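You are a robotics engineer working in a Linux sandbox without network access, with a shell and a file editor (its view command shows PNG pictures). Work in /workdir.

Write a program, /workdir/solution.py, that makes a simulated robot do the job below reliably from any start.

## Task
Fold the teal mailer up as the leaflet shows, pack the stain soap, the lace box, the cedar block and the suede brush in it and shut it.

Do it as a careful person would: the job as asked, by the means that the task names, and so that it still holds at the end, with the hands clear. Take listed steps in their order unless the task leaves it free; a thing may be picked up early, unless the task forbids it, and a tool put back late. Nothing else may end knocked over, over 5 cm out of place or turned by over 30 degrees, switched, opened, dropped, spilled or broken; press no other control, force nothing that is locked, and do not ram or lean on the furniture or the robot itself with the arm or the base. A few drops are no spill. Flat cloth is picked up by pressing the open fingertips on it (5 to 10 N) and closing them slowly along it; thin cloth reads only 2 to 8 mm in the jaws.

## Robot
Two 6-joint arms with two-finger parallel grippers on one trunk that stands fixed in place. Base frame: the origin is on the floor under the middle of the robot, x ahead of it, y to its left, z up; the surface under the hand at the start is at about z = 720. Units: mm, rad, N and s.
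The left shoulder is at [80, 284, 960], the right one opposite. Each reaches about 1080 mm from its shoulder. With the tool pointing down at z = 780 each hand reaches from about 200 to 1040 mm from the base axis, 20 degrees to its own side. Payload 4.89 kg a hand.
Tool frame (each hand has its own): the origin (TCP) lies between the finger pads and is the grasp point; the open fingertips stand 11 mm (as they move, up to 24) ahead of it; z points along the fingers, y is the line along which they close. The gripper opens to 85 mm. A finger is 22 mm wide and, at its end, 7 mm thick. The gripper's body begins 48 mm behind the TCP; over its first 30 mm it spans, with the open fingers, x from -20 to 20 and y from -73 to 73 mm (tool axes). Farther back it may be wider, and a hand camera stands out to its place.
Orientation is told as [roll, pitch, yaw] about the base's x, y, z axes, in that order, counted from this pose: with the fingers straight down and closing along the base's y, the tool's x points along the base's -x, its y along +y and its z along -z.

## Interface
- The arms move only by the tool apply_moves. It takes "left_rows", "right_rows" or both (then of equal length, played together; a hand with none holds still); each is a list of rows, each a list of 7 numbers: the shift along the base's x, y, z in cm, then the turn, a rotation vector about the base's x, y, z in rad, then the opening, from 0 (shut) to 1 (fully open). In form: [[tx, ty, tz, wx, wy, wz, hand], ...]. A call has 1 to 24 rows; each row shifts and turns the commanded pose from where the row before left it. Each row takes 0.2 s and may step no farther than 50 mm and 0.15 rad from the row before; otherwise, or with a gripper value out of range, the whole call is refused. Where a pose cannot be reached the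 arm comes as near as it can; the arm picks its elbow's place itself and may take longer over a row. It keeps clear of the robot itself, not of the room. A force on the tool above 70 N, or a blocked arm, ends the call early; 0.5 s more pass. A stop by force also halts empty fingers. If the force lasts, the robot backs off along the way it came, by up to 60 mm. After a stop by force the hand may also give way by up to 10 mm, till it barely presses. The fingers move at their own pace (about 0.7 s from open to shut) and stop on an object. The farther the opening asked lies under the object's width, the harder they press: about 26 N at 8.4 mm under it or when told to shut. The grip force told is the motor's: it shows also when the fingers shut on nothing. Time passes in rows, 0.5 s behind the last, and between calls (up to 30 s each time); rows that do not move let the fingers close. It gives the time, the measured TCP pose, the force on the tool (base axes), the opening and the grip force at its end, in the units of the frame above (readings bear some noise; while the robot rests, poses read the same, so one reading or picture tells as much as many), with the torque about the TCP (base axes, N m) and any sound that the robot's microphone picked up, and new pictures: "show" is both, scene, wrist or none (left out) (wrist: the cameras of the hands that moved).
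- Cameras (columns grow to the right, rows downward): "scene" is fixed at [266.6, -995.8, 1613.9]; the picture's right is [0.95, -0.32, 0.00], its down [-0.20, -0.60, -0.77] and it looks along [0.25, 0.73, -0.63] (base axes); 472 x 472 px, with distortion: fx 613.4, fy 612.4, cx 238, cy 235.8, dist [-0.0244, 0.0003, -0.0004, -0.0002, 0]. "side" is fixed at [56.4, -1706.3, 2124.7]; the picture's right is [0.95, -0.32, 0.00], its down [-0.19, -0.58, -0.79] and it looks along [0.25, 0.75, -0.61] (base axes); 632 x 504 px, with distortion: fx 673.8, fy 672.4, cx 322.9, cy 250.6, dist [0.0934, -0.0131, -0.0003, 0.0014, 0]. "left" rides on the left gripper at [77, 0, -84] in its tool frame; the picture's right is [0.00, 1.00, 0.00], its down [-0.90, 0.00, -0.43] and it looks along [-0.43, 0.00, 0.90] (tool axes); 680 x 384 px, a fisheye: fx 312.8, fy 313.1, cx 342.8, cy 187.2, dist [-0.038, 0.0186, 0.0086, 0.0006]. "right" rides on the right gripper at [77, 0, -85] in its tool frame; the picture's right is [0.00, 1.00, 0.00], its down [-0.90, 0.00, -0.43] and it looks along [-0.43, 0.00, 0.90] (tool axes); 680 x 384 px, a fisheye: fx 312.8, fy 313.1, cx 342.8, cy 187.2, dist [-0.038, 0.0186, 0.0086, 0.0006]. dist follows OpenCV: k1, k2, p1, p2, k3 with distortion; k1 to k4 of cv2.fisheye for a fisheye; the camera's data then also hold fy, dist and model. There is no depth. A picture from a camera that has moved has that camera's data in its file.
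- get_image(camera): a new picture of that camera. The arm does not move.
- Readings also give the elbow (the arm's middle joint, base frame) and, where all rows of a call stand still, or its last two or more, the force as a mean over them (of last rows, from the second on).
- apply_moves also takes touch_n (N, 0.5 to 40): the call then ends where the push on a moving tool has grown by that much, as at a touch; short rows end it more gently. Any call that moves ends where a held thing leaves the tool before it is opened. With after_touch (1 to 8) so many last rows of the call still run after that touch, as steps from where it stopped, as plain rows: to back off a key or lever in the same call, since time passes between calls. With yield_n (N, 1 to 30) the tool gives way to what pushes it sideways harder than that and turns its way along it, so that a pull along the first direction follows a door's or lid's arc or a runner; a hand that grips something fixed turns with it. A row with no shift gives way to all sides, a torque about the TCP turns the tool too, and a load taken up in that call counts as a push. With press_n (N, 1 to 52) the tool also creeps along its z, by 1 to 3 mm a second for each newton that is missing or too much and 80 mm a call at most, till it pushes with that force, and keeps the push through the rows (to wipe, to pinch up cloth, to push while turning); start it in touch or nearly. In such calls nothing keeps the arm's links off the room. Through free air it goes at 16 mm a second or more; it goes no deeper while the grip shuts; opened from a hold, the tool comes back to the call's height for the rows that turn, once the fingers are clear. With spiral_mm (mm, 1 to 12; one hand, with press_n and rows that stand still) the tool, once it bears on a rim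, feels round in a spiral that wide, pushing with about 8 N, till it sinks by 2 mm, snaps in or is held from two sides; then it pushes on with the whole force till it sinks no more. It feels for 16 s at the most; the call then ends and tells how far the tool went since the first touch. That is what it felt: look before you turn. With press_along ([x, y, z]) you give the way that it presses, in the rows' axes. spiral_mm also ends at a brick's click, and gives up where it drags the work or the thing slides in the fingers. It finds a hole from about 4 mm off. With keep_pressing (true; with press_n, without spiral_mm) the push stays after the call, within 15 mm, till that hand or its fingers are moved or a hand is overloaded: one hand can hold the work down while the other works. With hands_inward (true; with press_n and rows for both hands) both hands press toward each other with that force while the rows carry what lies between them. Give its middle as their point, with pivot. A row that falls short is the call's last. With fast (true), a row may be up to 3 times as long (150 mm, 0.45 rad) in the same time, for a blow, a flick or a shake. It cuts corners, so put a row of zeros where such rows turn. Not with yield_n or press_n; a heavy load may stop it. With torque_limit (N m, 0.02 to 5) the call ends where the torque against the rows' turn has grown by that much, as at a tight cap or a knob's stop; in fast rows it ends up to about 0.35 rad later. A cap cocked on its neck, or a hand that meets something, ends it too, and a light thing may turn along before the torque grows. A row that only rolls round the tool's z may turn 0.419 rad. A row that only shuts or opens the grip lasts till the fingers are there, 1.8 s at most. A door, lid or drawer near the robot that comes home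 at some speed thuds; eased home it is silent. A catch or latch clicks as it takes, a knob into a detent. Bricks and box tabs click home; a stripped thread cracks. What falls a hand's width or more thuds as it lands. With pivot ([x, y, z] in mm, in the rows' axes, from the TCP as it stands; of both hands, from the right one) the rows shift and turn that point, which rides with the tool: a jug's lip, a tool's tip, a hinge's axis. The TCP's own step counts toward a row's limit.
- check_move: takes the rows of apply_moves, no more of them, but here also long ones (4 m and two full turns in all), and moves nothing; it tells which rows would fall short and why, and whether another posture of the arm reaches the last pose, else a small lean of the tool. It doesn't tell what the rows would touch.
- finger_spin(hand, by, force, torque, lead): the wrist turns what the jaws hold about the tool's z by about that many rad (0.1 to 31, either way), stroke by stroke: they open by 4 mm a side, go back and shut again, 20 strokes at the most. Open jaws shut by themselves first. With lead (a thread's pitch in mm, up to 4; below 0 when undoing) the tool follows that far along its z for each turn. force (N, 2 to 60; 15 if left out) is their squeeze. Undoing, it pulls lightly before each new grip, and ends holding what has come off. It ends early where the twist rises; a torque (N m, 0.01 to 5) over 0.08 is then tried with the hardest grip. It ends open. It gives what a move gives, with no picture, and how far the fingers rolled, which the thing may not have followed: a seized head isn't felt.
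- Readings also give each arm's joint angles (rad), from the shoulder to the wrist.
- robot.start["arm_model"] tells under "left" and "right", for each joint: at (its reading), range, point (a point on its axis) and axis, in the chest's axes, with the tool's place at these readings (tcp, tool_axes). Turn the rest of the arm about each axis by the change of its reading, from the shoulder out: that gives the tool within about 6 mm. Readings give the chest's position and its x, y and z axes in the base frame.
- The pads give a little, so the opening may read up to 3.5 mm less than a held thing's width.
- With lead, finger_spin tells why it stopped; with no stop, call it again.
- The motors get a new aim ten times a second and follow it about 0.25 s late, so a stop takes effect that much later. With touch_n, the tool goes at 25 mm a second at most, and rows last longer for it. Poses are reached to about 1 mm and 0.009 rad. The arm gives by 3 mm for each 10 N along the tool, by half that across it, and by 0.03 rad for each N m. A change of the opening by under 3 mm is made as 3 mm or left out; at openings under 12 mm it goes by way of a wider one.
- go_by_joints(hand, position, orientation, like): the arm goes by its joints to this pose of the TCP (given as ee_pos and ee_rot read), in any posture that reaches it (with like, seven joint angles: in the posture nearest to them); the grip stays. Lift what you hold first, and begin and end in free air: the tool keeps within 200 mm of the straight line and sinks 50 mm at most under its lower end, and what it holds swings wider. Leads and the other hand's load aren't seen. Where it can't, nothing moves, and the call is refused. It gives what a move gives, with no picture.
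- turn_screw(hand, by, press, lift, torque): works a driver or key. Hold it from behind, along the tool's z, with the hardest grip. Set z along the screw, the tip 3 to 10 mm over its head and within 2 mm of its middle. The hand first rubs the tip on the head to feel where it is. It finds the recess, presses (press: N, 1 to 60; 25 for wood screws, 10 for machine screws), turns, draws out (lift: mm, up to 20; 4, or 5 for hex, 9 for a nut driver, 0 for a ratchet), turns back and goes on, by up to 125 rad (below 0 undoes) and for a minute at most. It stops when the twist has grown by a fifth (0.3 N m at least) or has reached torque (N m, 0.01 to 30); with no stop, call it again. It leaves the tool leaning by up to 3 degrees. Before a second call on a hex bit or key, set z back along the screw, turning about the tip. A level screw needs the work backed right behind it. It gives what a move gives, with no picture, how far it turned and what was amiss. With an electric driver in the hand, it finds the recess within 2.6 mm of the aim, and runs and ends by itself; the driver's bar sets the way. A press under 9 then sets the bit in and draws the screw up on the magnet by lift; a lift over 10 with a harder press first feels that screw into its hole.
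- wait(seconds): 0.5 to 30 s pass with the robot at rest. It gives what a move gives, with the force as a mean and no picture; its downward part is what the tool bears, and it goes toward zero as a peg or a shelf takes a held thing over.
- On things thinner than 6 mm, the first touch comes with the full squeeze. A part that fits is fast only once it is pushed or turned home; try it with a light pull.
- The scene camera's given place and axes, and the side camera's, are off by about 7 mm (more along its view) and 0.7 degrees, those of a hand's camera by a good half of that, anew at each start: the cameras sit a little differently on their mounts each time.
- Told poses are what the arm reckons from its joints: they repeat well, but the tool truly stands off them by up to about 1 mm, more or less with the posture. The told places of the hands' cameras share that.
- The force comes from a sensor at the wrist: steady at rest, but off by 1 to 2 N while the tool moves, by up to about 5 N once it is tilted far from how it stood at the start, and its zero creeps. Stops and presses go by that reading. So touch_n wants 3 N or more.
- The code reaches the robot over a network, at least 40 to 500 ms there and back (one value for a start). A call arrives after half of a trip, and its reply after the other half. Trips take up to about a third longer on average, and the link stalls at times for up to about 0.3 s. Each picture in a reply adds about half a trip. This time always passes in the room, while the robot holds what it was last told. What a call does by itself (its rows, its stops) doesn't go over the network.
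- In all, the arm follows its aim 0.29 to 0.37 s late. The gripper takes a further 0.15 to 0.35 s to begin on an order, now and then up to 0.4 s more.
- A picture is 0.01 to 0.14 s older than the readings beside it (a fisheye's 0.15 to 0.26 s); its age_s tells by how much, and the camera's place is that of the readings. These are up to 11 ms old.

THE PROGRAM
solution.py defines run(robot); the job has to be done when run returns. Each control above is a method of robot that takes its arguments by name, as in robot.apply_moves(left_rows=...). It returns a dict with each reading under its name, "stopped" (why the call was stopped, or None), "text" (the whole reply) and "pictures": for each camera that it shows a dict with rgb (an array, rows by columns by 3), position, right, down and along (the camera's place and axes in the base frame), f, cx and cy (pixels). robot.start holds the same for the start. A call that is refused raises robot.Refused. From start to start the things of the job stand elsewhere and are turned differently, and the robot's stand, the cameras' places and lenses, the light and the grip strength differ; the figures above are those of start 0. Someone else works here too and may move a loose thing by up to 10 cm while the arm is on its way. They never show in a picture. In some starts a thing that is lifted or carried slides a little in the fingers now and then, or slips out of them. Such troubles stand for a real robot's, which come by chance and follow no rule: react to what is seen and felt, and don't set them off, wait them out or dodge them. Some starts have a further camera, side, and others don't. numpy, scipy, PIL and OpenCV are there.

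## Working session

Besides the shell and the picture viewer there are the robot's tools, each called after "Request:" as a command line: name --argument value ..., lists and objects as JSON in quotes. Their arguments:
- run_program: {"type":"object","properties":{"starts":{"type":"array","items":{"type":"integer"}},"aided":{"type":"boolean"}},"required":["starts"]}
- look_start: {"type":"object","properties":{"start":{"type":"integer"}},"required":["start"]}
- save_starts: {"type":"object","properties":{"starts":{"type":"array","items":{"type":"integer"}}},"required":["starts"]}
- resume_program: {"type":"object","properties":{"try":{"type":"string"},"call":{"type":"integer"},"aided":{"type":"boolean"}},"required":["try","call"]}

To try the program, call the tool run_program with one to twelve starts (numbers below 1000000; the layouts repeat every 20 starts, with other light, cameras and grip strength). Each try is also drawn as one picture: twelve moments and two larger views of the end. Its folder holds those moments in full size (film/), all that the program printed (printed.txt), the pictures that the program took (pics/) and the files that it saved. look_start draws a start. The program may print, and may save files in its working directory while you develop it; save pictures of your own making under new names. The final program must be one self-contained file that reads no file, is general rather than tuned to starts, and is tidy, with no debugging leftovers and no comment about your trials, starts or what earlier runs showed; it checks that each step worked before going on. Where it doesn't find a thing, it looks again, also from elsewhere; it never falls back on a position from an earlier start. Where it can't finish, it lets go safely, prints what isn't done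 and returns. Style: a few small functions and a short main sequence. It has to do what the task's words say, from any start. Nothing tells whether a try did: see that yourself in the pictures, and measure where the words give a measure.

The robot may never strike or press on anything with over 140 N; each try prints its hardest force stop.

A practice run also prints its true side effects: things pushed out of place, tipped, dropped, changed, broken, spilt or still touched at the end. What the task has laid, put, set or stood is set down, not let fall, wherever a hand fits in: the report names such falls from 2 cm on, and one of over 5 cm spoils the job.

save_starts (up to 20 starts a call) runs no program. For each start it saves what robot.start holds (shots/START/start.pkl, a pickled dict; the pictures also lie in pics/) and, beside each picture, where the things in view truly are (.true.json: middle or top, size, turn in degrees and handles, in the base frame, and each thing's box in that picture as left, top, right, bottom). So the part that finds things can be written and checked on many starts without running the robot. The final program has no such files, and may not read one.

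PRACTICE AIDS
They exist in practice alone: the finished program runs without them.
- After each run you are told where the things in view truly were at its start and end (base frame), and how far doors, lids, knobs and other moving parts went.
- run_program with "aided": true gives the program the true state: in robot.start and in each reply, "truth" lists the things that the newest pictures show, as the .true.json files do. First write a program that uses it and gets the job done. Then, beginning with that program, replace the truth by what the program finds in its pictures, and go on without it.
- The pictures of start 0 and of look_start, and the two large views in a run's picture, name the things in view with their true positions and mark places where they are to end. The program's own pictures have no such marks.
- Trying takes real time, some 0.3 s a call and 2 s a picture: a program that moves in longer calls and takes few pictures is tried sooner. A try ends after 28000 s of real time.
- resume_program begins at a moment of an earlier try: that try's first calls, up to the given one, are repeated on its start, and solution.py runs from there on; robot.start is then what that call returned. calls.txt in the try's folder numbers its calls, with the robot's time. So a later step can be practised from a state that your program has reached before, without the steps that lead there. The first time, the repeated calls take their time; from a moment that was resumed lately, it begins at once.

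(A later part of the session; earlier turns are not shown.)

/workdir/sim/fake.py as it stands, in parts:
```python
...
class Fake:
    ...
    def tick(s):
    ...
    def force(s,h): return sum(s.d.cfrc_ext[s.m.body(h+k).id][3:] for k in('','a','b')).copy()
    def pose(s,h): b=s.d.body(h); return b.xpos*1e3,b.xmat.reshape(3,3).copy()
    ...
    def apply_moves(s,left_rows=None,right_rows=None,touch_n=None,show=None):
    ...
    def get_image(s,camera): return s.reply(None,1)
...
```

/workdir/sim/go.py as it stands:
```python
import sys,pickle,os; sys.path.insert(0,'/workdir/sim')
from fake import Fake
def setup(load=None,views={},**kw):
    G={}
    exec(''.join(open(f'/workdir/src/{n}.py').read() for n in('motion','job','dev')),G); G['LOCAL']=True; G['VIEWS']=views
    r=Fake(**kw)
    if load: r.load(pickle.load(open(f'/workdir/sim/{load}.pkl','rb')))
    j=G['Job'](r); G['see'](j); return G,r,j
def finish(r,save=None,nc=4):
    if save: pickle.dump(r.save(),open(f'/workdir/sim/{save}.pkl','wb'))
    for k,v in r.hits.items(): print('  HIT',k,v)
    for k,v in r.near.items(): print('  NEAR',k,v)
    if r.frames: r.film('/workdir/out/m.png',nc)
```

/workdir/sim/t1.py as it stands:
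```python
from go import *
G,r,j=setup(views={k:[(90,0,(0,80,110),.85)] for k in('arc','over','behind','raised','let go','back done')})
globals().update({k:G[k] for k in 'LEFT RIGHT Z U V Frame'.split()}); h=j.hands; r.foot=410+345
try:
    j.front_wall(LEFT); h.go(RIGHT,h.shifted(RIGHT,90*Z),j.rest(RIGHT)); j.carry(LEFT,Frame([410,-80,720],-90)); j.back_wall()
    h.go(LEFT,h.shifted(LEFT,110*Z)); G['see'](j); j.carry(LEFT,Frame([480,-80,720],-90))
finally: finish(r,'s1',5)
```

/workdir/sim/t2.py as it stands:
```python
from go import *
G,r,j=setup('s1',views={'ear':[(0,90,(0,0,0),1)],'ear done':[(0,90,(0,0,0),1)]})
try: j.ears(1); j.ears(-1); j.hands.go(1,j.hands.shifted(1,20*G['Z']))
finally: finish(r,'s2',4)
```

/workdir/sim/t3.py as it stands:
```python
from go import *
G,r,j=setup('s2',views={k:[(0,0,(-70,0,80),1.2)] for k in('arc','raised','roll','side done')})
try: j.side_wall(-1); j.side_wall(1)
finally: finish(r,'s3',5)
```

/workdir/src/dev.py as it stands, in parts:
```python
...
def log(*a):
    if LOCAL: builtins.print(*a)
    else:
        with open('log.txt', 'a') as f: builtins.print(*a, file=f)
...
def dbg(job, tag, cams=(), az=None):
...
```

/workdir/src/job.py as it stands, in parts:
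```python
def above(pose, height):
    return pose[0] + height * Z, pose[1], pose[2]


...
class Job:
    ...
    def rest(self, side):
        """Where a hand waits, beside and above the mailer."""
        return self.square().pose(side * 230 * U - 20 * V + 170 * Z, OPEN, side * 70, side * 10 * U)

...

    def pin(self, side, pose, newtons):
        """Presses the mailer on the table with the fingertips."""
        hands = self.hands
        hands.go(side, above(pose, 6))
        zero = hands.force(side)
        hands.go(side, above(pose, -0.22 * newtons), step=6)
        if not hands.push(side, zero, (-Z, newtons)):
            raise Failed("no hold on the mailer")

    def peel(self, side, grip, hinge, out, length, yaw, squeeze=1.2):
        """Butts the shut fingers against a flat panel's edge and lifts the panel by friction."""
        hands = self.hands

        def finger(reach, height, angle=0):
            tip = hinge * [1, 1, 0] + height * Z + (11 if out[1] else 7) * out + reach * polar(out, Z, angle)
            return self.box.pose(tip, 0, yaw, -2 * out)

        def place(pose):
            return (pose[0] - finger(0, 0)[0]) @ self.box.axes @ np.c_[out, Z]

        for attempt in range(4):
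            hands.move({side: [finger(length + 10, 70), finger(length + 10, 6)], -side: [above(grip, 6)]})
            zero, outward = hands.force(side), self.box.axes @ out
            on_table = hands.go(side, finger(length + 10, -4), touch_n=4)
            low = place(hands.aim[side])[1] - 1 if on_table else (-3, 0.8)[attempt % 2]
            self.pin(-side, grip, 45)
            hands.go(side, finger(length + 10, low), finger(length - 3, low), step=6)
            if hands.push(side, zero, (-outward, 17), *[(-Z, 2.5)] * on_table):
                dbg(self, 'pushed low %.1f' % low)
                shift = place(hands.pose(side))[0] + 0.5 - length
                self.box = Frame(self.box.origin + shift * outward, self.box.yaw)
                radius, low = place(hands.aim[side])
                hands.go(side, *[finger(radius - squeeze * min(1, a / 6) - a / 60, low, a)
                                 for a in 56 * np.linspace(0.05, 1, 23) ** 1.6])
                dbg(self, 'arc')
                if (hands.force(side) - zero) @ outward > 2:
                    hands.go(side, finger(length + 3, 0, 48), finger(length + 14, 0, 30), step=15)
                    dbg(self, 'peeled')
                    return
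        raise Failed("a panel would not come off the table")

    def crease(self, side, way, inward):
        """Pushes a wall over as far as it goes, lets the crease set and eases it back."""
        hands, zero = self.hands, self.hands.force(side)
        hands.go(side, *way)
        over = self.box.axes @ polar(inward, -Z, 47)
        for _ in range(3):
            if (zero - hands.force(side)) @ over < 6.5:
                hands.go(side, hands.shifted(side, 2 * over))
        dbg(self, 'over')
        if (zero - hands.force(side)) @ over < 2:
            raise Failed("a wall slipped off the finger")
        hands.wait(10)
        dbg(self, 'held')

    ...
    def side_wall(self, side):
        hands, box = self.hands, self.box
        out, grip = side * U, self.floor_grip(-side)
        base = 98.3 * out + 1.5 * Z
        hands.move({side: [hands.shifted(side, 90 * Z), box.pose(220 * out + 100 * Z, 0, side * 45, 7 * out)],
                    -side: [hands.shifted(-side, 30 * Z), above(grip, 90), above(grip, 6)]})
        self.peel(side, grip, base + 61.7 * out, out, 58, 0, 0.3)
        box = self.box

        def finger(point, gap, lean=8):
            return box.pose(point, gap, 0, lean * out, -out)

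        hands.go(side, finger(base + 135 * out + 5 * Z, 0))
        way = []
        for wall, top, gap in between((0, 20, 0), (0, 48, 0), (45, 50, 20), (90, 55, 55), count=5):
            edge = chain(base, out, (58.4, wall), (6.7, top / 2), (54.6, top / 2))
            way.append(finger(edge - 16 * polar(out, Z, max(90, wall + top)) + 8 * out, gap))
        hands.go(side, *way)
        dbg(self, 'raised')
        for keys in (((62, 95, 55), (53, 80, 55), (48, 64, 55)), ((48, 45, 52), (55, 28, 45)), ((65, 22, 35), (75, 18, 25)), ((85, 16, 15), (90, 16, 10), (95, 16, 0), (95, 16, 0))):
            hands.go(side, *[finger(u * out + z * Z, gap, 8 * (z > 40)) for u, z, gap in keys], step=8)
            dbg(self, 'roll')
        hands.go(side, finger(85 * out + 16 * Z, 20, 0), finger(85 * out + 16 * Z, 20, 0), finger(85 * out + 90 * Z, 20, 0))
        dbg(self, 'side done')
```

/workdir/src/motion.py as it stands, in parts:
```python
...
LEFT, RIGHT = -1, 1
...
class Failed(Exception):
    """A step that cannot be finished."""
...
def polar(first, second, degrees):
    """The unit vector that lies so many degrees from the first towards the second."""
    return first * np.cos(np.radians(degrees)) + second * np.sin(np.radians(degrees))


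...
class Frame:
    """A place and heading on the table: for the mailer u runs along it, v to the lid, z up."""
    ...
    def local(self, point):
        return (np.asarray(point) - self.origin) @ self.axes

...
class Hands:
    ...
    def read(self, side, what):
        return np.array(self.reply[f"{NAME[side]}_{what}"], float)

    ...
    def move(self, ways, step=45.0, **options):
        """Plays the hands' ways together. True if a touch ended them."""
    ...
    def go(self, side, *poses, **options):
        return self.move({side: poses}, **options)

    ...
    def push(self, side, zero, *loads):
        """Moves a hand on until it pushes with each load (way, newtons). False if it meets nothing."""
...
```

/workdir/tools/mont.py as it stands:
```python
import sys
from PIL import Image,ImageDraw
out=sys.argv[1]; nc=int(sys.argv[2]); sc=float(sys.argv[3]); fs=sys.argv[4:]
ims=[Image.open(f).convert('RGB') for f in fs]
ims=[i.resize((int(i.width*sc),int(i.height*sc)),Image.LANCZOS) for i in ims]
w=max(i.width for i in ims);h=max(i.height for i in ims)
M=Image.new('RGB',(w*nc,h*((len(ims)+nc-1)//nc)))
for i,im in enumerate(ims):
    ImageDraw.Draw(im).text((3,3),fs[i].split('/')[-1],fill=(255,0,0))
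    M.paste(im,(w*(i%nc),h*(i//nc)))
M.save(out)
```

View /workdir/runs/023_start3/film.png

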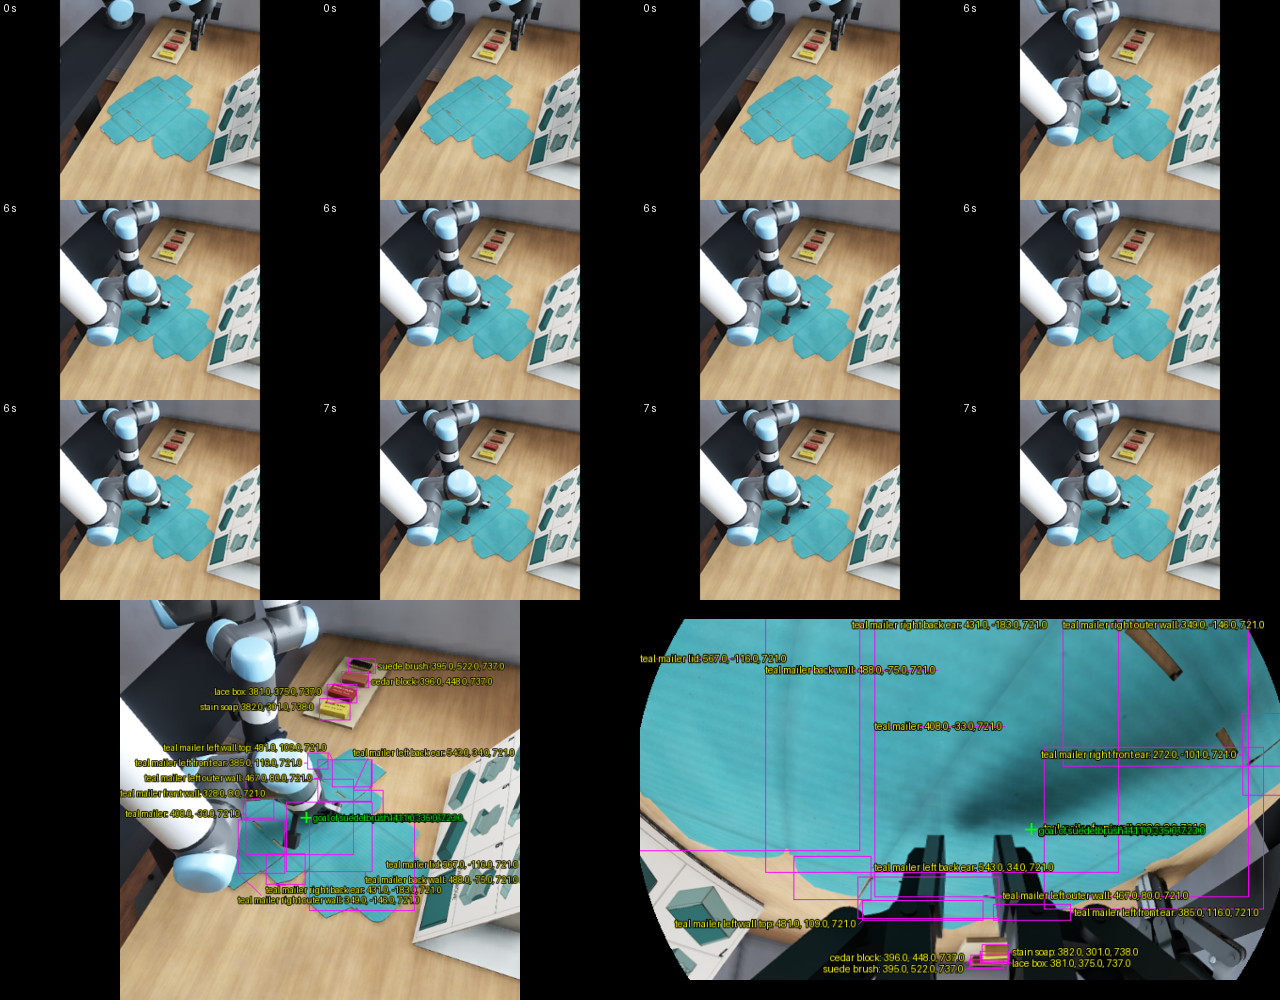

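```bash
cd /workdir; cat > exp/g1.py <<'EOF'
def run(robot):
    j=Job(robot); h=j.hands; j.box=Frame([408,-33,720],-117); b=j.box
    def st(tag,r):
        h.reply=r; log(tag,'t=%.1f'%r['time'],'L',b.local(h.pose(LEFT)[0]+h.pose(LEFT)[1][:,2]*24.2),h.force(LEFT)@b.axes,h.read(LEFT,'moment')@b.axes*100,'R',b.local(h.pose(RIGHT)[0]),h.force(RIGHT)@b.axes, np.degrees(r['left_joint angles']),r['stopped'])
    st('start',robot.start); log(robot.start['text'])
    for i in range(5):
        st('dn',robot.apply_moves(left_rows=[[0,0,-.15,0,0,0,0]]))
    for c in('left','side'): robot.get_image(camera=c)
EOF
./mk g1
```

```text
(no output)
```

Request:
resume_program --try "023_start3" --call 2 --aided true

```text
start 3: the program ran to its end; ended at 12 s after 7 calls; force stops 0; side effects: none; picture: runs/024_start3/film.png
truly, at the start (base frame, mm): teal mailer middle [408.0, -33.0, 721.0], turned -117.0 degrees; stain soap middle [382.0, 301.0, 738.0], turned -2.0 degrees; teal mailer inside top [411.0, -35.0, 723.0], turned -117.0 degrees; lace box middle [381.0, 375.0, 737.0], turned -8.0 degrees; cedar block middle [396.0, 448.0, 737.0], turned -2.0 degrees; suede brush middle [395.0, 522.0, 737.0], turned -8.0 degrees; goods board middle [388.0, 412.0, 724.0], turned -5.0 degrees; teal mailer left back ear middle [543.0, 34.0, 721.0], turned to 0.0 degrees (shut 90.0, open 0.0); teal mailer left lid wing middle [618.0, -20.0, 721.0], turned to 0.0 degrees (shut 90.0, open 0.0); leaflet middle [793.0, -45.0, 853.0], turned -91.0 degrees; teal mailer left outer wall middle [467.0, 80.0, 721.0], turned to 0.0 degrees (shut 90.0, open 0.0); teal mailer left wall top middle [481.0, 109.0, 721.0], turned to 0.0 degrees (shut 90.0, open 0.0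); teal mailer left inner wall middle [496.0, 137.0, 721.0], turned to 0.0 degrees (shut 90.0, open 0.0); teal mailer back wall middle [488.0, -75.0, 721.0], turned to -0.0 degrees (shut 90.0, open 0.0); teal mailer lid middle [567.0, -116.0, 721.0], turned to 0.0 degrees (shut 90.0, open 0.0); teal mailer left front ear middle [385.0, 116.0, 721.0], turned to -0.0 degrees (shut 90.0, open 0.0)
truly, at the end (base frame, mm): teal mailer middle [408.0, -33.0, 721.0], turned -117.0 degrees; stain soap middle [382.0, 301.0, 738.0], turned -2.0 degrees; teal mailer inside top [411.0, -35.0, 723.0], turned -117.0 degrees; lace box middle [381.0, 375.0, 737.0], turned -8.0 degrees; cedar block middle [396.0, 448.0, 737.0], turned -2.0 degrees; suede brush middle [395.0, 522.0, 737.0], turned -8.0 degrees; teal mailer front wall middle [328.0, 8.0, 721.0], turned to 0.0 degrees (shut 90.0, open 0.0); teal mailer back wall middle [488.0, -75.0, 721.0], turned to -0.0 degrees (shut 90.0, open 0.0); teal mailer left front ear middle [385.0, 116.0, 721.0], turned to -0.0 degrees (shut 90.0, open 0.0); teal mailer left back ear middle [543.0, 34.0, 721.0], turned to 0.0 degrees (shut 90.0, open 0.0); teal mailer right back ear middle [431.0, -183.0, 721.0], turned to 0.0 degrees (shut 90.0, open 0.0); teal mailer left outer wall middle [467.0, 80.0, 721.0], turned to 0.0 degrees (shut 90.0, open 0.0); teal mailer right outer wall middle [349.0, -146.0, 721.0], turned to 0.0 degrees (shut 90.0, open 0.0); teal mailer lid middle [567.0, -116.0, 721.0], turned to 0.0 degrees (shut 90.0, open 0.0); teal mailer right front ear middle [272.0, -101.0, 721.0], turned to -0.0 degrees (shut 90.0, open 0.0); teal mailer left wall top middle [481.0, 109.0, 721.0], turned to 0.0 degrees (shut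 90.0, open 0.0)
truly, parts that move: teal mailer left back ear turns from 90 (shut) to 0 (open) degrees: 0 at the start, 0 to 0 on the way, 0 at the end; teal mailer left lid wing turns from 90 (shut) to 0 (open) degrees: 0 at the start, 0 to 0 on the way, 0 at the end; teal mailer left outer wall turns from 90 (shut) to 0 (open) degrees: 0 at the start, 0 to 0 on the way, 0 at the end; teal mailer left wall top turns from 90 (shut) to 0 (open) degrees: 0 at the start, 0 to 0 on the way, 0 at the end; teal mailer left inner wall turns from 90 (shut) to 0 (open) degrees: 0 at the start, 0 to 0 on the way, 0 at the end; teal mailer back wall turns from 90 (shut) to 0 (open) degrees: -0 at the start, -0 to -0 on the way, -0 at the end; teal mailer lid turns from 90 (shut) to 0 (open) degrees: 0 at the start, 0 to 0 on the way, 0 at the end; teal mailer left front ear turns from 90 (shut) to 0 (open) degrees: -0 at the start, -0 to -0 on the way, -0 at the end
```

```bash
cd /workdir; ./lg
```

```text
/workdir/runs/024_start3
start t=5.5 L [-21.1 -140.5 6.4] [0.3 0.3 0.7] [-3.6 4.9 1. ] R [0.4 42.2 36.6] [-0. -0.8 1. ] [39.8 22.5 0. 133.1 153.6 89.6 13. ] None
time: 5.5
left_ee_pos: [293.1, 49.2, 750.6]
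left_ee_rot: [0.002, 0.035, -0.469]
left_contact_force: [0.1, -0.4, 0.7]
left_moment: [0.06, 0.01, 0.01]
left_finger_gap: 0.0
left_gripper_force: 29.2
left_joint angles: [0.695, 0.393, 0.0, 2.323, 2.681, 1.564, 0.227]
left_elbow: [180.3, 310.9, 1352.9]
right_ee_pos: [445.4, -52.5, 756.6]
right_ee_rot: [0.002, -0.466, 1.567]
right_contact_force: [-0.7, 0.4, 1.0]
right_moment: [-0.11, -0.05, -0.08]
right_finger_gap: 20.3
right_gripper_force: 0.2
right_joint angles: [0.298, 0.527, 0.0, 2.272, 2.946, 1.126, -1.237]
right_elbow: [261.9, -350.9, 1327.1]
left joints allow a turn about the tool's z of: [3.142, -2.793]
right joints allow a turn about the tool's z of: [4.189, -1.745]
chest position: [-0.0, -0.0, 959.9]
chest axes: [[1.0, 0.0, 0.0], [0.0, 1.0, 0.0], [0.0, 0.0, 1.0]]
dn t=6.6 L [-21.3 -140.6 4.6] [-0.3 0.3 0.1] [-5.8 -4.1 1. ] R [0.4 42.1 36.5] [-0.3 -0.8 1. ] [39.8 22.8 0. 133.2 154.1 89.6 12.9] None
dn t=7.7 L [-21.5 -140.4 3.6] [-0.4 0.2 -0.5] [-3.5 -6.3 1. ] R [0.4 42.1 36.5] [-0.1 -0.7 0.8] [39.8 23. 0. 133.2 154.3 89.6 12.9] None
dn t=8.8 L [-21.4 -140.5 1.1] [-0.4 0.3 0. ] [-3.1 -4.9 0. ] R [0.4 42.1 36.6] [0. -0.9 0.9] [39.8 23.3 0. 133.2 154.6 89.6 12.9] None
dn t=9.8 L [-21.5 -140.5 0.4] [0.2 0.1 0.1] [-0.5 3.1 0. ] R [0.4 42.1 36.5] [0. -0.9 1. ] [39.8 23.5 0. 133.2 154.8 89.6 12.9] None
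dn t=10.9 L [-21.1 -140.6 -0.2] [-0.3 -0.5 2.6] [1.8 -3.6 0. ] R [0.4 42.1 36.6] [-0.1 -0.9 1. ] [39.8 23.6 0. 133.3 155. 89.6 12.9] None
```

```bash
cd /workdir; python3 - <<'EOF'
s=open('src/job.py').read()
a=s.index("    def pin(self"); b=s.index("    def crease(self")
s=s[:a]+'''    def pin(self, side, pose, newtons):
        """Presses the mailer on the table with the fingertips."""
        hands = self.hands
        hands.go(side, above(pose, 5))
        zero = hands.force(side)
        hands.go(side, above(pose, -0.27 * newtons), step=2.5)
        if not hands.push(side, zero, (-Z, newtons)):
            raise Failed("no hold on the mailer")

    def peel(self, side, grip, hinge, out, length, yaw, newtons=16):
        """Butts the shut fingers against a flat panel's edge and lifts the panel by friction."""
        hands = self.hands

        def finger(reach, height, angle=0):
            tip = hinge * [1, 1, 0] + height * Z + (12 if out[1] else 8) * out + reach * polar(out, Z, angle)
            return self.box.pose(tip, 0, yaw, -2 * out)

        def place(pose):
            return (pose[0] - finger(0, 0)[0]) @ self.box.axes @ np.c_[out, Z]

        for attempt in range(4):
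            hands.move({side: [finger(length + 8, 70), finger(length + 8, 4)], -side: [above(grip, 6)]})
            zero, outward = hands.force(side), self.box.axes @ out
            on_table = hands.go(side, finger(length + 8, -4), step=1, touch_n=3)
            low = place(hands.aim[side])[1] - 0.7 if on_table else (-3, 0.8)[attempt % 2]
            self.pin(-side, grip, 45)
            hands.go(side, finger(length + 8, low), finger(length - 2, low), step=2.5)
            if not hands.push(side, zero, (-outward, newtons), *[(-Z, 2.5)] * on_table):
                continue
            dbg(self, 'pushed low %.1f' % low)
            self.box = Frame(self.box.origin + (place(hands.pose(side))[0] - length) * outward, self.box.yaw)
            (radius, low), thrust = place(hands.aim[side]), newtons - 4
            for first, last in zip((0, 2, 6, 12, 20, 30, 42), (2, 6, 12, 20, 30, 42, 54)):
                radii = radius - np.linspace(0, np.clip(0.15 * (newtons - thrust) + 0.2, -1, 1.5), 5)
                hands.go(side, *[finger(r, low, a) for r, a in zip(radii[1:], np.linspace(first, last, 5)[1:])])
                radius, thrust = radii[-1], (hands.force(side) - zero) @ polar(outward, Z, last)
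                log('   arc', last, round(radius, 1), round(thrust, 1), round((hands.force(side) - zero) @ polar(outward, Z, last + 90), 1), place(hands.pose(side)))
                if thrust < 2:
                    break
            else:
                hands.go(side, finger(length + 3, 0, 48), finger(length + 14, 0, 30), step=15)
                dbg(self, 'peeled')
                return
        raise Failed("a panel would not come off the table")

'''+s[b:]
s=s.replace("self.peel(side, grip, base + 61.7 * out, out, 58, 0, 0.3)","self.peel(side, grip, base + 61.7 * out, out, 58, 0, 12)")
open('src/job.py','w').write(s)
EOF
time sim/r t1.py; time sim/r t2.py | tail -3;  time F=1 sim/r t3.py; tail -8 runs/023_start7/calls.txt
```

```text
pushed low -0.3 t=12 | [0.1 0.2] -0.0 
   arc 2 53.3 19.3 -0.2 [57.1  1.9]
   arc 6 53.6 18.3 -2.3 [56.5  5.5]
   arc 12 53.7 15.7 -3.7 [55.7 11.2]
   arc 20 53.5 19.5 -3.5 [53.4 19.6]
   arc 30 53.8 18.3 -3.6 [49.4 28.6]
   arc 42 54.0 14.7 -3.3 [42.6 38.7]
   arc 54 53.6 19.2 -3.2 [33.5 47.2]
peeled     t=22 | [0.1 0.3] -0.2 FW=23
over       t=28 | [0.  0.4] -0.3 FW=136
held       t=38 | [-0.   0.5] -0.3 FW=136
front done t=40 | [-0.   0.5] -0.3 FW=79
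pinched    t=45 | [-0.2 -0.8] 0.0 FW=90
carried    t=48 | [-0.8 -0.2] -0.0 FW=79
pushed low -0.3 t=59 | [-0.8 -0.4] -0.0 FW=78
   arc 2 47.0 17.5 -0.1 [50.3  2.1]
   arc 6 47.0 17.2 -1.5 [50.1  5.2]
   arc 12 47.0 18.0 -3.4 [49.6  9.8]
   arc 20 47.1 24.3 -7.2 [48.4 16.2]
   arc 30 48.1 13.6 -3.8 [43.6 24.7]
   arc 42 47.5 15.4 -3.4 [37.5 34. ]
   arc 54 47.2 16.6 -3.9 [30.1 41.2]
peeled     t=69 | [-0.9 -0.5] -0.1 FW=77 TF=22
behind     t=75 | [-1.  -0.4] -0.1 FW=77 TF=22
raised     t=79 | [-1.1 -1.3] -0.3 BW=100 FW=76 LID=23 TF=32
let go     t=87 | [-23.8 -50.4] -12.1 FW=75 LIW=1 LWT=-1 LID=28 TF=39
over       t=92 | [-131.8 -154.8] -41.5 tilt 4 FW=69 LBE=4 LOW=4 LID=17 TF=51
  HIT ('raised', 'tuck flap', 'right afol') 7.1
  HIT ('raised', 'right acoup', 'tuck flap') 33.1
  HIT ('let go', 'right acoup', 'tuck flap') 35.3
  HIT ('let go', 'tuck flap', 'right afol') 4.7
    j.front_wall(LEFT); h.go(RIGHT,h.shifted(RIGHT,90*Z),j.rest(RIGHT)); j.carry(LEFT,Frame([410,-80,720],-90)); j.back_wall()
Failed: a wall slipped off the finger
  NEAR ('nudged', 'right arm-table') -8.7
  NEAR ('nudged', 'right BODY r') 147.1
  NEAR ('nudged', 'right BODY x') -38.5
pushed low -0.6 t=160 |l [-221    0    0] F[-13.2   0.2   2.9] g0 |r [30 -3  8] F[ 1.3 -1.5 44.6] g20 |box [ 0.1 -2.1] -0.0 BW=19 FW=75 LFE=34 LID=5 TF=9
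   arc 2 55.1 13.5 0.0 [57.7  1.5]
   arc 6 55.2 14.8 -1.2 [57.4  5.4]
   arc 12 55.4 11.6 -1.6 [56.7 11.5]
   arc 20 55.1 13.1 -2.3 [54.6 18.9]
   arc 30 55.1 14.4 -2.2 [50.1 29. ]
   arc 42 55.2 12.0 -2.2 [43.5 38.2]
   arc 54 55.1 13.0 -1.7 [33.6 46.8]
peeled     t=170 |l [-230    0   36] F[0. 0. 0.] g0 |r [25 -3  8] F[ 2.7 -0.2 44.6] g20 |box [-3.6 -2.1] 0.0 BW=19 FW=74 LFE=34 LIW=20 LID=5 TF=9
raised     t=175 |l [-99   0  85] F[-0.4  0.1  2.9] g55 |r [25 -3  7] F[ 1.4 -0.1 44.5] g20 |box [-3.6 -2.1] 0.0 BW=19 FW=49 LFE=91 LIW=52 LOW=83 LWT=17 LID=5 TF=9
roll       t=177 |l [-74   0  64] F[ 6.8  0.  12.9] g56 |r [25 -3  7] F[ 0.5 -0.1 44.5] g20 |box [-3.8 -2.1] 0.0 BW=19 FW=55 LFE=111 LIW=68 LOW=97 LWT=13 LID=5 TF=10
   STOP force
  NEAR ('', 'right BODY x') 96.1
  NEAR ('pushed low -0.6', 'right BODY x') 96.1
  NEAR ('peeled', 'right BODY x') 96.1
  NEAR ('raised', 'right BODY x') 96.1
  NEAR ('roll', 'right BODY x') 96.1
    try: j.side_wall(-1); j.side_wall(1)
Failed: force
134 249.7 s get_image
135 253.3 s apply_moves
136 253.4 s get_image
137 254.9 s apply_moves
138 255.2 s get_image
139 255.5 s get_image
140 255.8 s get_image
141 256.1 s get_image
real	0m30.525s
user	0m30.630s
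sys	0m0.064s

real	0m8.330s
user	0m8.455s
sys	0m0.064s

real	0m4.734s
user	0m4.899s
sys	0m0.039s
```

```bash
cd /workdir; cat > sim/mk2.py <<'EOF'
from go import *
import numpy as np
G,r,j=setup(pos=(480,-80)); r.foot=480+300
A={'front wall':(79,135),'back wall':(79,136),'lid':(5,15),'tuck flap':(25,55)}
for s in('left','right'):
    for e in('front','back'): A[f'{s} {e} ear']=(89,157)
for n,(a,mx) in A.items():
    i=r.hn.index(n); r.d.qpos[r.hq[i]]=np.radians(a); r.rest[i]=a; r.mx[i]=mx
for i in range(50): r.tick()
h=j.hands; h.move({s:[j.rest(s)] for s in(-1,1)}); G['dbg'](j,'x'); finish(r,'s2')
EOF
sim/r mk2.py; F=1 sim/r t3.py | grep -v arc
```

```text
x          t=3 | [ 0. -0.] 0.0 BW=76 FW=79 LBE=89 LFE=89 LID=5 RBE=89 RFE=89 TF=25
pushed low -0.6 t=16 |l [-221    0    0] F[-12.7   0.2   3.1] g0 |r [30 -3  8] F[-0.8 -0.7 44.6] g20 |box [0.2 0. ] 0.0 BW=75 FW=78 LBE=89 LFE=89 LID=5 RBE=89 RFE=89 TF=24
peeled     t=26 |l [-230    0   36] F[0. 0. 0.] g0 |r [26 -3  7] F[ 2.4 -0.1 44.5] g20 |box [-3.4  0.1] -0.0 BW=75 FW=77 LBE=88 LFE=88 LIW=18 LID=5 RBE=88 RFE=88 TF=23
raised     t=31 |l [-98   0  85] F[-0.2 -0.   2.5] g55 |r [25 -3  7] F[ 1.3 -0.  44.5] g20 |box [-3.4  0.1] -0.0 BW=75 FW=77 LBE=89 LFE=89 LIW=47 LOW=87 LWT=16 LID=5 RBE=88 RFE=88 TF=23
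roll       t=33 |l [-75   0  61] F[-0.9  0.   2.1] g55 |r [25 -3  7] F[ 1.  -0.  44.5] g20 |box [-3.4  0.1] -0.0 BW=75 FW=77 LBE=96 LFE=95 LIW=48 LOW=91 LWT=43 LID=4 RBE=88 RFE=88 TF=23
roll       t=34 |l [-79   0  31] F[-5.3 -0.   8. ] g46 |r [25 -3  7] F[ 1.2  0.  44.5] g20 |box [-3.3  0.1] -0.0 BW=75 FW=76 LBE=97 LFE=97 LIW=88 LOW=92 LWT=42 LID=5 RBE=88 RFE=88 TF=23
roll       t=35 |l [-87   0  25] F[-0.2  3.3 23.2] g33 |r [25 -3  7] F[ 1.1 -0.2 44.4] g20 |box [-3.3  0.1] 0.0 BW=75 FW=76 LBE=89 LFE=89 LIW=110 LOW=89 LWT=37 LID=4 RBE=88 RFE=88 TF=23
roll       t=37 |l [-91   0  22] F[19.1 -0.9 17.5] g26 |r [25 -3  7] F[-1.2 -0.1 44.5] g20 |box [-3.8  0.1] -0.0 BW=77 FW=77 LBE=89 LFE=89 LIW=114 LOW=89 LWT=42 LID=4 RBE=88 RFE=88 TF=23
side done  t=38 |l [-95   0  90] F[-0.1  0.   0.1] g20 |r [25 -3  8] F[-2.2 -0.2 44.6] g20 |box [-4.1  0.1] 0.0 BW=76 FW=78 LBE=89 LFE=89 LIW=63 LOW=51 LWT=22 LID=4 RBE=88 RFE=88 TF=23
pushed low -0.6 t=53 |l [-30  -3   7] F[ 0.   0.8 43.7] g20 |r [217   0   0] F[11.2 -1.4  1.9] g0 |box [-4.2 -0.2] 0.1 BW=76 FW=77 LBE=89 LFE=89 LIW=70 LOW=44 LWT=25 LID=4 RBE=88 RFE=88 TF=22
peeled     t=63 |l [-22  -3   7] F[-3.2  0.1 43.7] g20 |r [230   0  36] F[0. 0. 0.] g0 |box [ 3.2 -0.3] 0.1 BW=75 FW=76 LBE=88 LFE=88 LIW=70 LOW=44 LWT=25 LID=4 RBE=87 RFE=87 RIW=19 TF=21
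raised     t=67 |l [-22  -3   7] F[-1.7  0.1 43.7] g20 |r [99  0 85] F[ 0.3 -0.2  2.4] g55 |box [ 3.3 -0.2] 0.1 BW=75 FW=76 LBE=88 LFE=88 LIW=70 LOW=44 LWT=25 LID=4 RBE=88 RFE=88 RIW=49 ROW=86 RWT=16 
roll       t=69 |l [-22  -3   7] F[-1.3  0.  43.7] g20 |r [75  0 60] F[ 0.9 -0.   2.1] g55 |box [ 3.3 -0.3] 0.1 BW=75 FW=76 LBE=88 LFE=88 LIW=70 LOW=44 LWT=25 LID=4 RBE=96 RFE=95 RIW=50 ROW=91 RWT=42 
roll       t=71 |l [-22  -3   7] F[-1.6  0.  43.7] g20 |r [79  0 31] F[5.2 0.  7.8] g46 |box [ 3.2 -0.3] 0.1 BW=75 FW=75 LBE=88 LFE=88 LIW=70 LOW=44 LWT=25 LID=4 RBE=97 RFE=97 RIW=88 ROW=92 RWT=43 TF=
roll       t=72 |l [-22  -3   7] F[-1.3  0.  43.6] g20 |r [87  0 26] F[-1.1  0.2 25.1] g33 |box [ 3.2 -0.3] 0.1 BW=75 FW=76 LBE=88 LFE=88 LIW=70 LOW=44 LWT=25 LID=4 RBE=89 RFE=89 RIW=109 ROW=89 RWT=37
roll       t=73 |l [-21  -3   7] F[ 2.5 -0.  43.7] g20 |r [90  0 22] F[-23.5   0.3  21.8] g28 |box [ 4.  -0.3] 0.1 BW=77 FW=77 LBE=88 LFE=88 LIW=70 LOW=44 LWT=25 LID=4 RBE=89 RFE=89 RIW=113 ROW=89 RWT
side done  t=74 |l [-21  -3   8] F[ 3.1  0.1 43.7] g20 |r [95  0 90] F[ 0.1 -0.   0.1] g20 |box [ 4.3 -0.3] 0.1 BW=76 FW=77 LBE=88 LFE=88 LIW=70 LOW=44 LWT=26 LID=4 RBE=89 RFE=89 RIW=63 ROW=51 RWT=22 
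  HIT ('side done', 'left body', 'left inner wall') 0.4
  HIT ('pushed low -0.6', 'left body', 'left inner wall') 0.2
  HIT ('peeled', 'left body', 'left inner wall') 0.2
  HIT ('raised', 'left body', 'left inner wall') 0.2
  HIT ('roll', 'left body', 'left inner wall') 0.4
```

View /workdir/out/m.png

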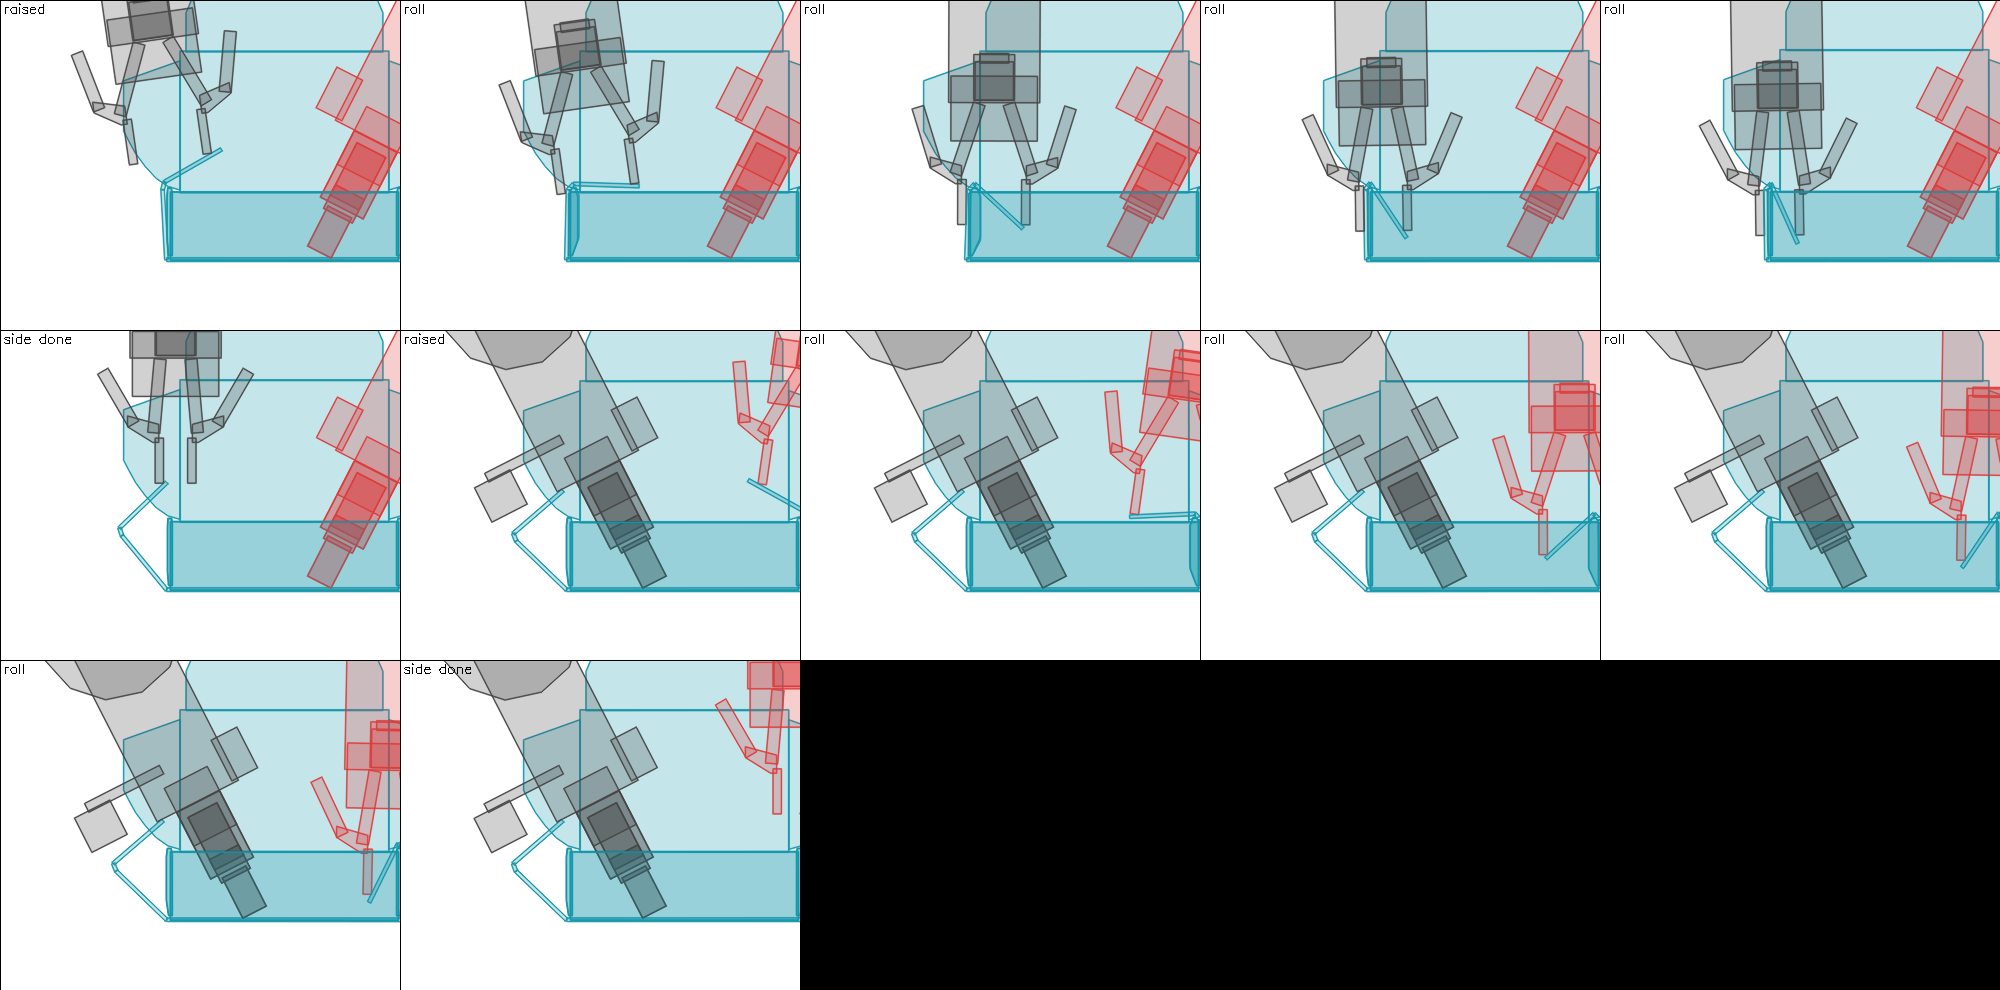

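```bash
cd /workdir; python3 - <<'EOF'
s=open('src/job.py').read()
a=s.index("        for keys in (((62, 95"); 
s=s[:a]+'''        hands.go(side, finger(64 * out + 97 * Z, 55), finger(54 * out + 80 * Z, 52, 5), step=8)
        dbg(self, 'roll')
        for a in range(0, 76, 15):
            point = 93 * out + 64 * Z + 42 * polar(-out, -Z, a)
            hands.go(side, finger(point, 101 - point @ out, 0), step=4)
            dbg(self, 'roll')
        hands.go(side, self.box.pose(95 * out + 23 * Z, 0), self.box.pose(95 * out + 23 * Z, 0), step=3)
        dbg(self, 'squeezed')
'''
s=s.replace("""            self.box = Frame(self.box.origin + (place(hands.pose(side))[0] - length) * outward, self.box.yaw)
""","""            if out[1]:
                self.box = Frame(self.box.origin + (place(hands.pose(side))[0] - length) * outward, self.box.yaw)
""")
open('src/job.py','w').write(s)
EOF
F=1 sim/r t3.py | grep -v arc | head -14
cat > exp/g2.py <<'EOF'
DBG={k:['left'] for k in ('peeled','raised','roll')}; DBG['squeezed']=['left','scene','right']
def run(robot):
    j=Job(robot); h=j.hands; j.box=Frame([480,-80,720],-90)
    j.side_wall(1)
EOF
./mk g2
```

```text
pushed low -0.6 t=16 |l [-221    0    0] F[-12.7   0.2   3.1] g0 |r [30 -3  8] F[-0.8 -0.7 44.6] g20 |box [0.2 0. ] 0.0 BW=75 FW=78 LBE=89 LFE=89 LID=5 RBE=89 RFE=89 TF=24
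peeled     t=26 |l [-230    0   36] F[0. 0. 0.] g0 |r [31 -3  7] F[ 2.7 -0.1 44.5] g20 |box [1.6 0.1] -0.0 BW=75 FW=77 LBE=88 LFE=88 LIW=17 LID=5 RBE=88 RFE=88 TF=23
raised     t=31 |l [-98   0  85] F[-0.4 -0.1  2.1] g55 |r [30 -3  7] F[ 1.5 -0.  44.5] g20 |box [1.6 0.1] -0.0 BW=75 FW=77 LBE=88 LFE=88 LIW=46 LOW=77 LWT=29 LID=5 RBE=88 RFE=88 TF=23
roll       t=32 |l [-80   0  78] F[-0.2 -0.   1.9] g52 |r [30 -3  7] F[ 1.1 -0.  44.5] g20 |box [1.6 0.1] -0.0 BW=74 FW=77 LBE=88 LFE=88 LIW=46 LOW=85 LWT=34 LID=5 RBE=88 RFE=88 TF=23
roll       t=34 |l [-76   0  65] F[-0.1 -0.3  2. ] g50 |r [30 -3  7] F[ 0.9  0.  44.5] g20 |box [1.5 0.1] -0.0 BW=74 FW=76 LBE=88 LFE=88 LIW=47 LOW=84 LWT=50 LID=4 RBE=88 RFE=88 TF=23
roll       t=35 |l [-78  -1  61] F[-2.8  0.2 24.6] g50 |r [30 -3  7] F[ 0.8 -0.  44.5] g20 |box [1.6 0.1] -0.0 BW=74 FW=76 LBE=88 LFE=88 LIW=46 LOW=84 LWT=56 LID=4 RBE=88 RFE=88 TF=23
roll       t=36 |l [-80   0  58] F[-3.1 -2.3 48.8] g46 |r [30 -3  7] F[ 0.8  0.2 44.4] g20 |box [1.6 0.2] -0.0 BW=74 FW=76 LBE=88 LFE=88 LIW=48 LOW=85 LWT=58 LID=4 RBE=88 RFE=88 TF=23
   STOP force
    try: j.side_wall(-1); j.side_wall(1)
Failed: force
```

Request:
resume_program --try "023_start7" --call 137 --aided true

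```text
start 7: the program ran to its end; ended at 313 s after 42 calls; force stops 0; side effects: parcel is still touched; parcel right side is still touched; parcel right inner is still touched; picture: runs/025_start7/film.png
truly, at the start (base frame, mm): teal mailer middle [464.0, 8.0, 721.0], turned -87.0 degrees; stain soap middle [722.0, 366.0, 738.0], turned 76.0 degrees; teal mailer inside top [468.0, 9.0, 723.0], turned -87.0 degrees; lace box middle [649.0, 380.0, 737.0], turned 70.0 degrees; cedar block middle [580.0, 409.0, 737.0], turned 76.0 degrees; suede brush middle [507.0, 423.0, 737.0], turned 70.0 degrees; teal mailer back wall middle [555.0, 13.0, 721.0], turned to -0.0 degrees (shut 90.0, open 0.0); teal mailer lid middle [643.0, 18.0, 721.0], turned to -0.0 degrees (shut 90.0, open 0.0); teal mailer right back ear middle [560.0, -109.0, 721.0], turned to 0.0 degrees (shut 90.0, open 0.0); teal mailer right lid wing middle [651.0, -90.0, 721.0], turned to 0.0 degrees (shut 90.0, open 0.0); goods board middle [614.0, 395.0, 724.0], turned 73.0 degrees; teal mailer left back ear middle [546.0, 135.0, 721.0], turned to 0.0 degrees (shut 90.0, open 0.0); teal mailer right outer wall middle [471.0, -119.0, 721.0], turned to 0.0 degrees (shut 90.0, open 0.0); teal mailer left lid wing middle [638.0, 127.0, 721.0], turned to 0.0 degrees (shut 90.0, open 0.0); teal mailer tuck flap middle [728.0, 23.0, 721.0], turned to -0.0 degrees (shut 90.0, open 0.0); teal mailer left outer wall middle [457.0, 136.0, 721.0], turned to 0.0 degrees (shut 90.0, open 0.0)
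truly, at the end (base frame, mm): teal mailer middle [481.0, -80.0, 721.0], turned -90.0 degrees; stain soap middle [722.0, 366.0, 738.0], turned 76.0 degrees; teal mailer inside top [485.0, -80.0, 723.0], turned -90.0 degrees; lace box middle [649.0, 380.0, 737.0], turned 70.0 degrees; cedar block middle [580.0, 409.0, 737.0], turned 76.0 degrees; suede brush middle [507.0, 423.0, 737.0], turned 70.0 degrees; teal mailer right inner wall middle [481.0, -172.0, 755.0], turned to 122.6 degrees (shut 90.0, open 0.0); teal mailer right wall top middle [481.0, -175.0, 781.0], turned to 56.7 degrees (shut 90.0, open 0.0); teal mailer right outer wall middle [481.0, -178.0, 751.0], turned to 90.5 degrees (shut 90.0, open 0.0); teal mailer right front ear middle [443.0, -175.0, 753.0], turned to 89.9 degrees (shut 90.0, open 0.0); teal mailer right back ear middle [520.0, -175.0, 753.0], turned to 89.9 degrees (shut 90.0, open 0.0); teal mailer left front ear middle [442.0, 15.0, 753.0], turned to 89.5 degrees (shut 90.0, open 0.0); teal mailer left back ear middle [519.0, 16.0, 753.0], turned to 87.9 degrees (shut 90.0, open 0.0); teal mailer front wall middle [415.0, -80.0, 750.0], turned to 81.8 degrees (shut 90.0, open 0.0); teal mailer back wall middle [547.0, -80.0, 750.0], turned to 81.9 degrees (shut 90.0, open 0.0); teal mailer left outer wall middle [480.0, 48.0, 722.0], turned to 0.0 degrees (shut 90.0, open 0.0)
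truly, parts that move: teal mailer back wall turns from 90 (shut) to 0 (open) degrees: -0 at the start, -0 to 136.4 on the way, 81.9 at the end; teal mailer lid turns from 90 (shut) to 0 (open) degrees: -0 at the start, -1 to 9.4 on the way, 1.3 at the end; teal mailer right back ear turns from 90 (shut) to 0 (open) degrees: 0 at the start, -2.9 to 158.2 on the way, 89.9 at the end; teal mailer right lid wing turns from 90 (shut) to 0 (open) degrees: 0 at the start, 0 to 1.3 on the way, 1.3 at the end; teal mailer left back ear turns from 90 (shut) to 0 (open) degrees: 0 at the start, -2.9 to 156 on the way, 87.9 at the end; teal mailer right outer wall turns from 90 (shut) to 0 (open) degrees: 0 at the start, 0 to 91.1 on the way, 90.5 at the end; teal mailer left lid wing turns from 90 (shut) to 0 (open) degrees: 0 at the start, 0 to 1 on the way, 1 at the end; teal mailer tuck flap turns from 90 (shut) to 0 (open) degrees: -0 at the start, -0 to 61.1 on the way, 28.5 at the end
```

```bash
cd /workdir; ./lg
```

```text
/workdir/runs/025_start7
pushed low -0.8 t=276 |l [-30 -2 7] F[-4.2 -4.5 43.7] g22 |r [224 0 0] F[12.4 -1.3 2.2] g0 
 arc 2 50.8 13.5 -0.7 [55.4 -0.1]
 arc 6 50.8 13.4 -0.5 [55.1 4.4]
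 arc 12 50.8 14.6 -1.5 [53.8 10.5]
 arc 20 51.0 14.4 -1.9 [52.3 17.3]
 arc 30 51.2 15.4 -3.2 [48.7 26.2]
 arc 42 51.5 16.0 -3.8 [42.3 35.6]
 arc 54 51.9 13.7 -2.3 [33.3 44.5]
peeled t=290 |l [-30 -1 7] F[-4.4 -4.2 44.1] g22 |r [230 1 36] F[-1. 0.2 -0.2] g0 |box [0. 1.] 0.0 BW=79 FW=78 LBE=88 LFE=90 LID=1 RIW=18
raised t=295 |l [-30 -1 7] F[-3.9 -4.2 43.2] g22 |r [99 1 84] F[0. 0.1 2.2] g56 |box [0. 1.] 0.0 BW=79 FW=78 LBE=88 LFE=90 RBE=89 RFE=90 RIW=60 RLW=1 ROW=80 RWT=13
roll t=298 |l [-30 -1 7] F[-3.8 -3.7 43.4] g22 |r [81 1 78] F[0.8 -0.5 1.8] g52 |box [0. 1.] 0.0 BW=79 FW=78 LBE=88 LFE=90 RBE=94 RFE=94 RIW=60 RLW=1 ROW=91 RWT=13
roll t=299 |l [-30 -1 7] F[-3.9 -3.8 43.7] g22 |r [76 0 64] F[-0. -0.5 1.7] g50 |box [0. 1.] 0.0 BW=79 FW=78 LBE=88 LFE=90 RBE=92 RFE=92 RIW=80 ROW=91 RWT=13
roll t=301 |l [-30 -1 7] F[-4. -3.9 43.7] g22 |r [76 1 54] F[0. 0.9 2.1] g50 |box [0. 1.] 0.0 BW=79 FW=78 LBE=88 LFE=90 RBE=91 RFE=91 RIW=93 ROW=91 RWT=13
roll t=303 |l [-30 -1 7] F[-4. -3.8 43.8] g22 |r [79 1 44] F[-0.5 1.2 1.9] g45 |box [0. 1.] 0.0 BW=79 FW=78 LBE=88 LFE=90 RBE=90 RFE=90 RIW=108 ROW=90 RWT=12
roll t=305 |l [-30 -1 7] F[-3.8 -3.6 43.9] g22 |r [82 0 35] F[-1.1 0.3 1.7] g37 |box [0. 1.] 0.0 BW=79 FW=78 LBE=88 LFE=90 RBE=90 RFE=90 RIW=123 ROW=90 RWT=11
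roll t=307 |l [-30 -1 7] F[-3.6 -3.8 43.9] g22 |r [84 1 29] F[-7.4 1.8 3.1] g30 |box [0. 1.] 0.0 BW=80 FW=79 LBE=88 LFE=90 RBE=90 RFE=90 RIW=124 ROW=90 RWT=20
roll t=310 |l [-30 -1 7] F[-3.4 -3.8 43.3] g22 |r [88 1 26] F[-9.8 1.8 3.8] g23 |box [0. 1.] 0.0 BW=80 FW=80 LBE=88 LFE=90 RBE=90 RFE=90 RIW=123 ROW=90 RWT=34
squeezed t=312 |l [-30 -1 7] F[-3.9 -3.6 44.3] g22 |r [94 1 23] F[-4.6 1.2 0.2] g12 |box [0. 1.] 0.0 BW=82 FW=82 LBE=88 LFE=90 RBE=90 RFE=90 RIW=123 ROW=90 RWT=56
```

```bash
cd /workdir; ls runs/025_start7/pics/*.png | tail -14; tail -5 runs/025_start7/calls.txt; python3 tools/mont.py out/a.png 2 1.0 $(ls runs/025_start7/pics/*.png | tail -4)
```

```text
runs/025_start7/pics/192_left.png
runs/025_start7/pics/195_left.png
runs/025_start7/pics/197_left.png
runs/025_start7/pics/200_left.png
runs/025_start7/pics/202_left.png
runs/025_start7/pics/204_left.png
runs/025_start7/pics/206_left.png
runs/025_start7/pics/208_left.png
runs/025_start7/pics/210_left.png
runs/025_start7/pics/212_left.png
runs/025_start7/pics/213_scene.png
runs/025_start7/pics/214_right.png
175 309.7 s get_image
176 312.1 s apply_moves
177 312.4 s get_image
178 312.6 s get_image
179 312.9 s get_image
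```

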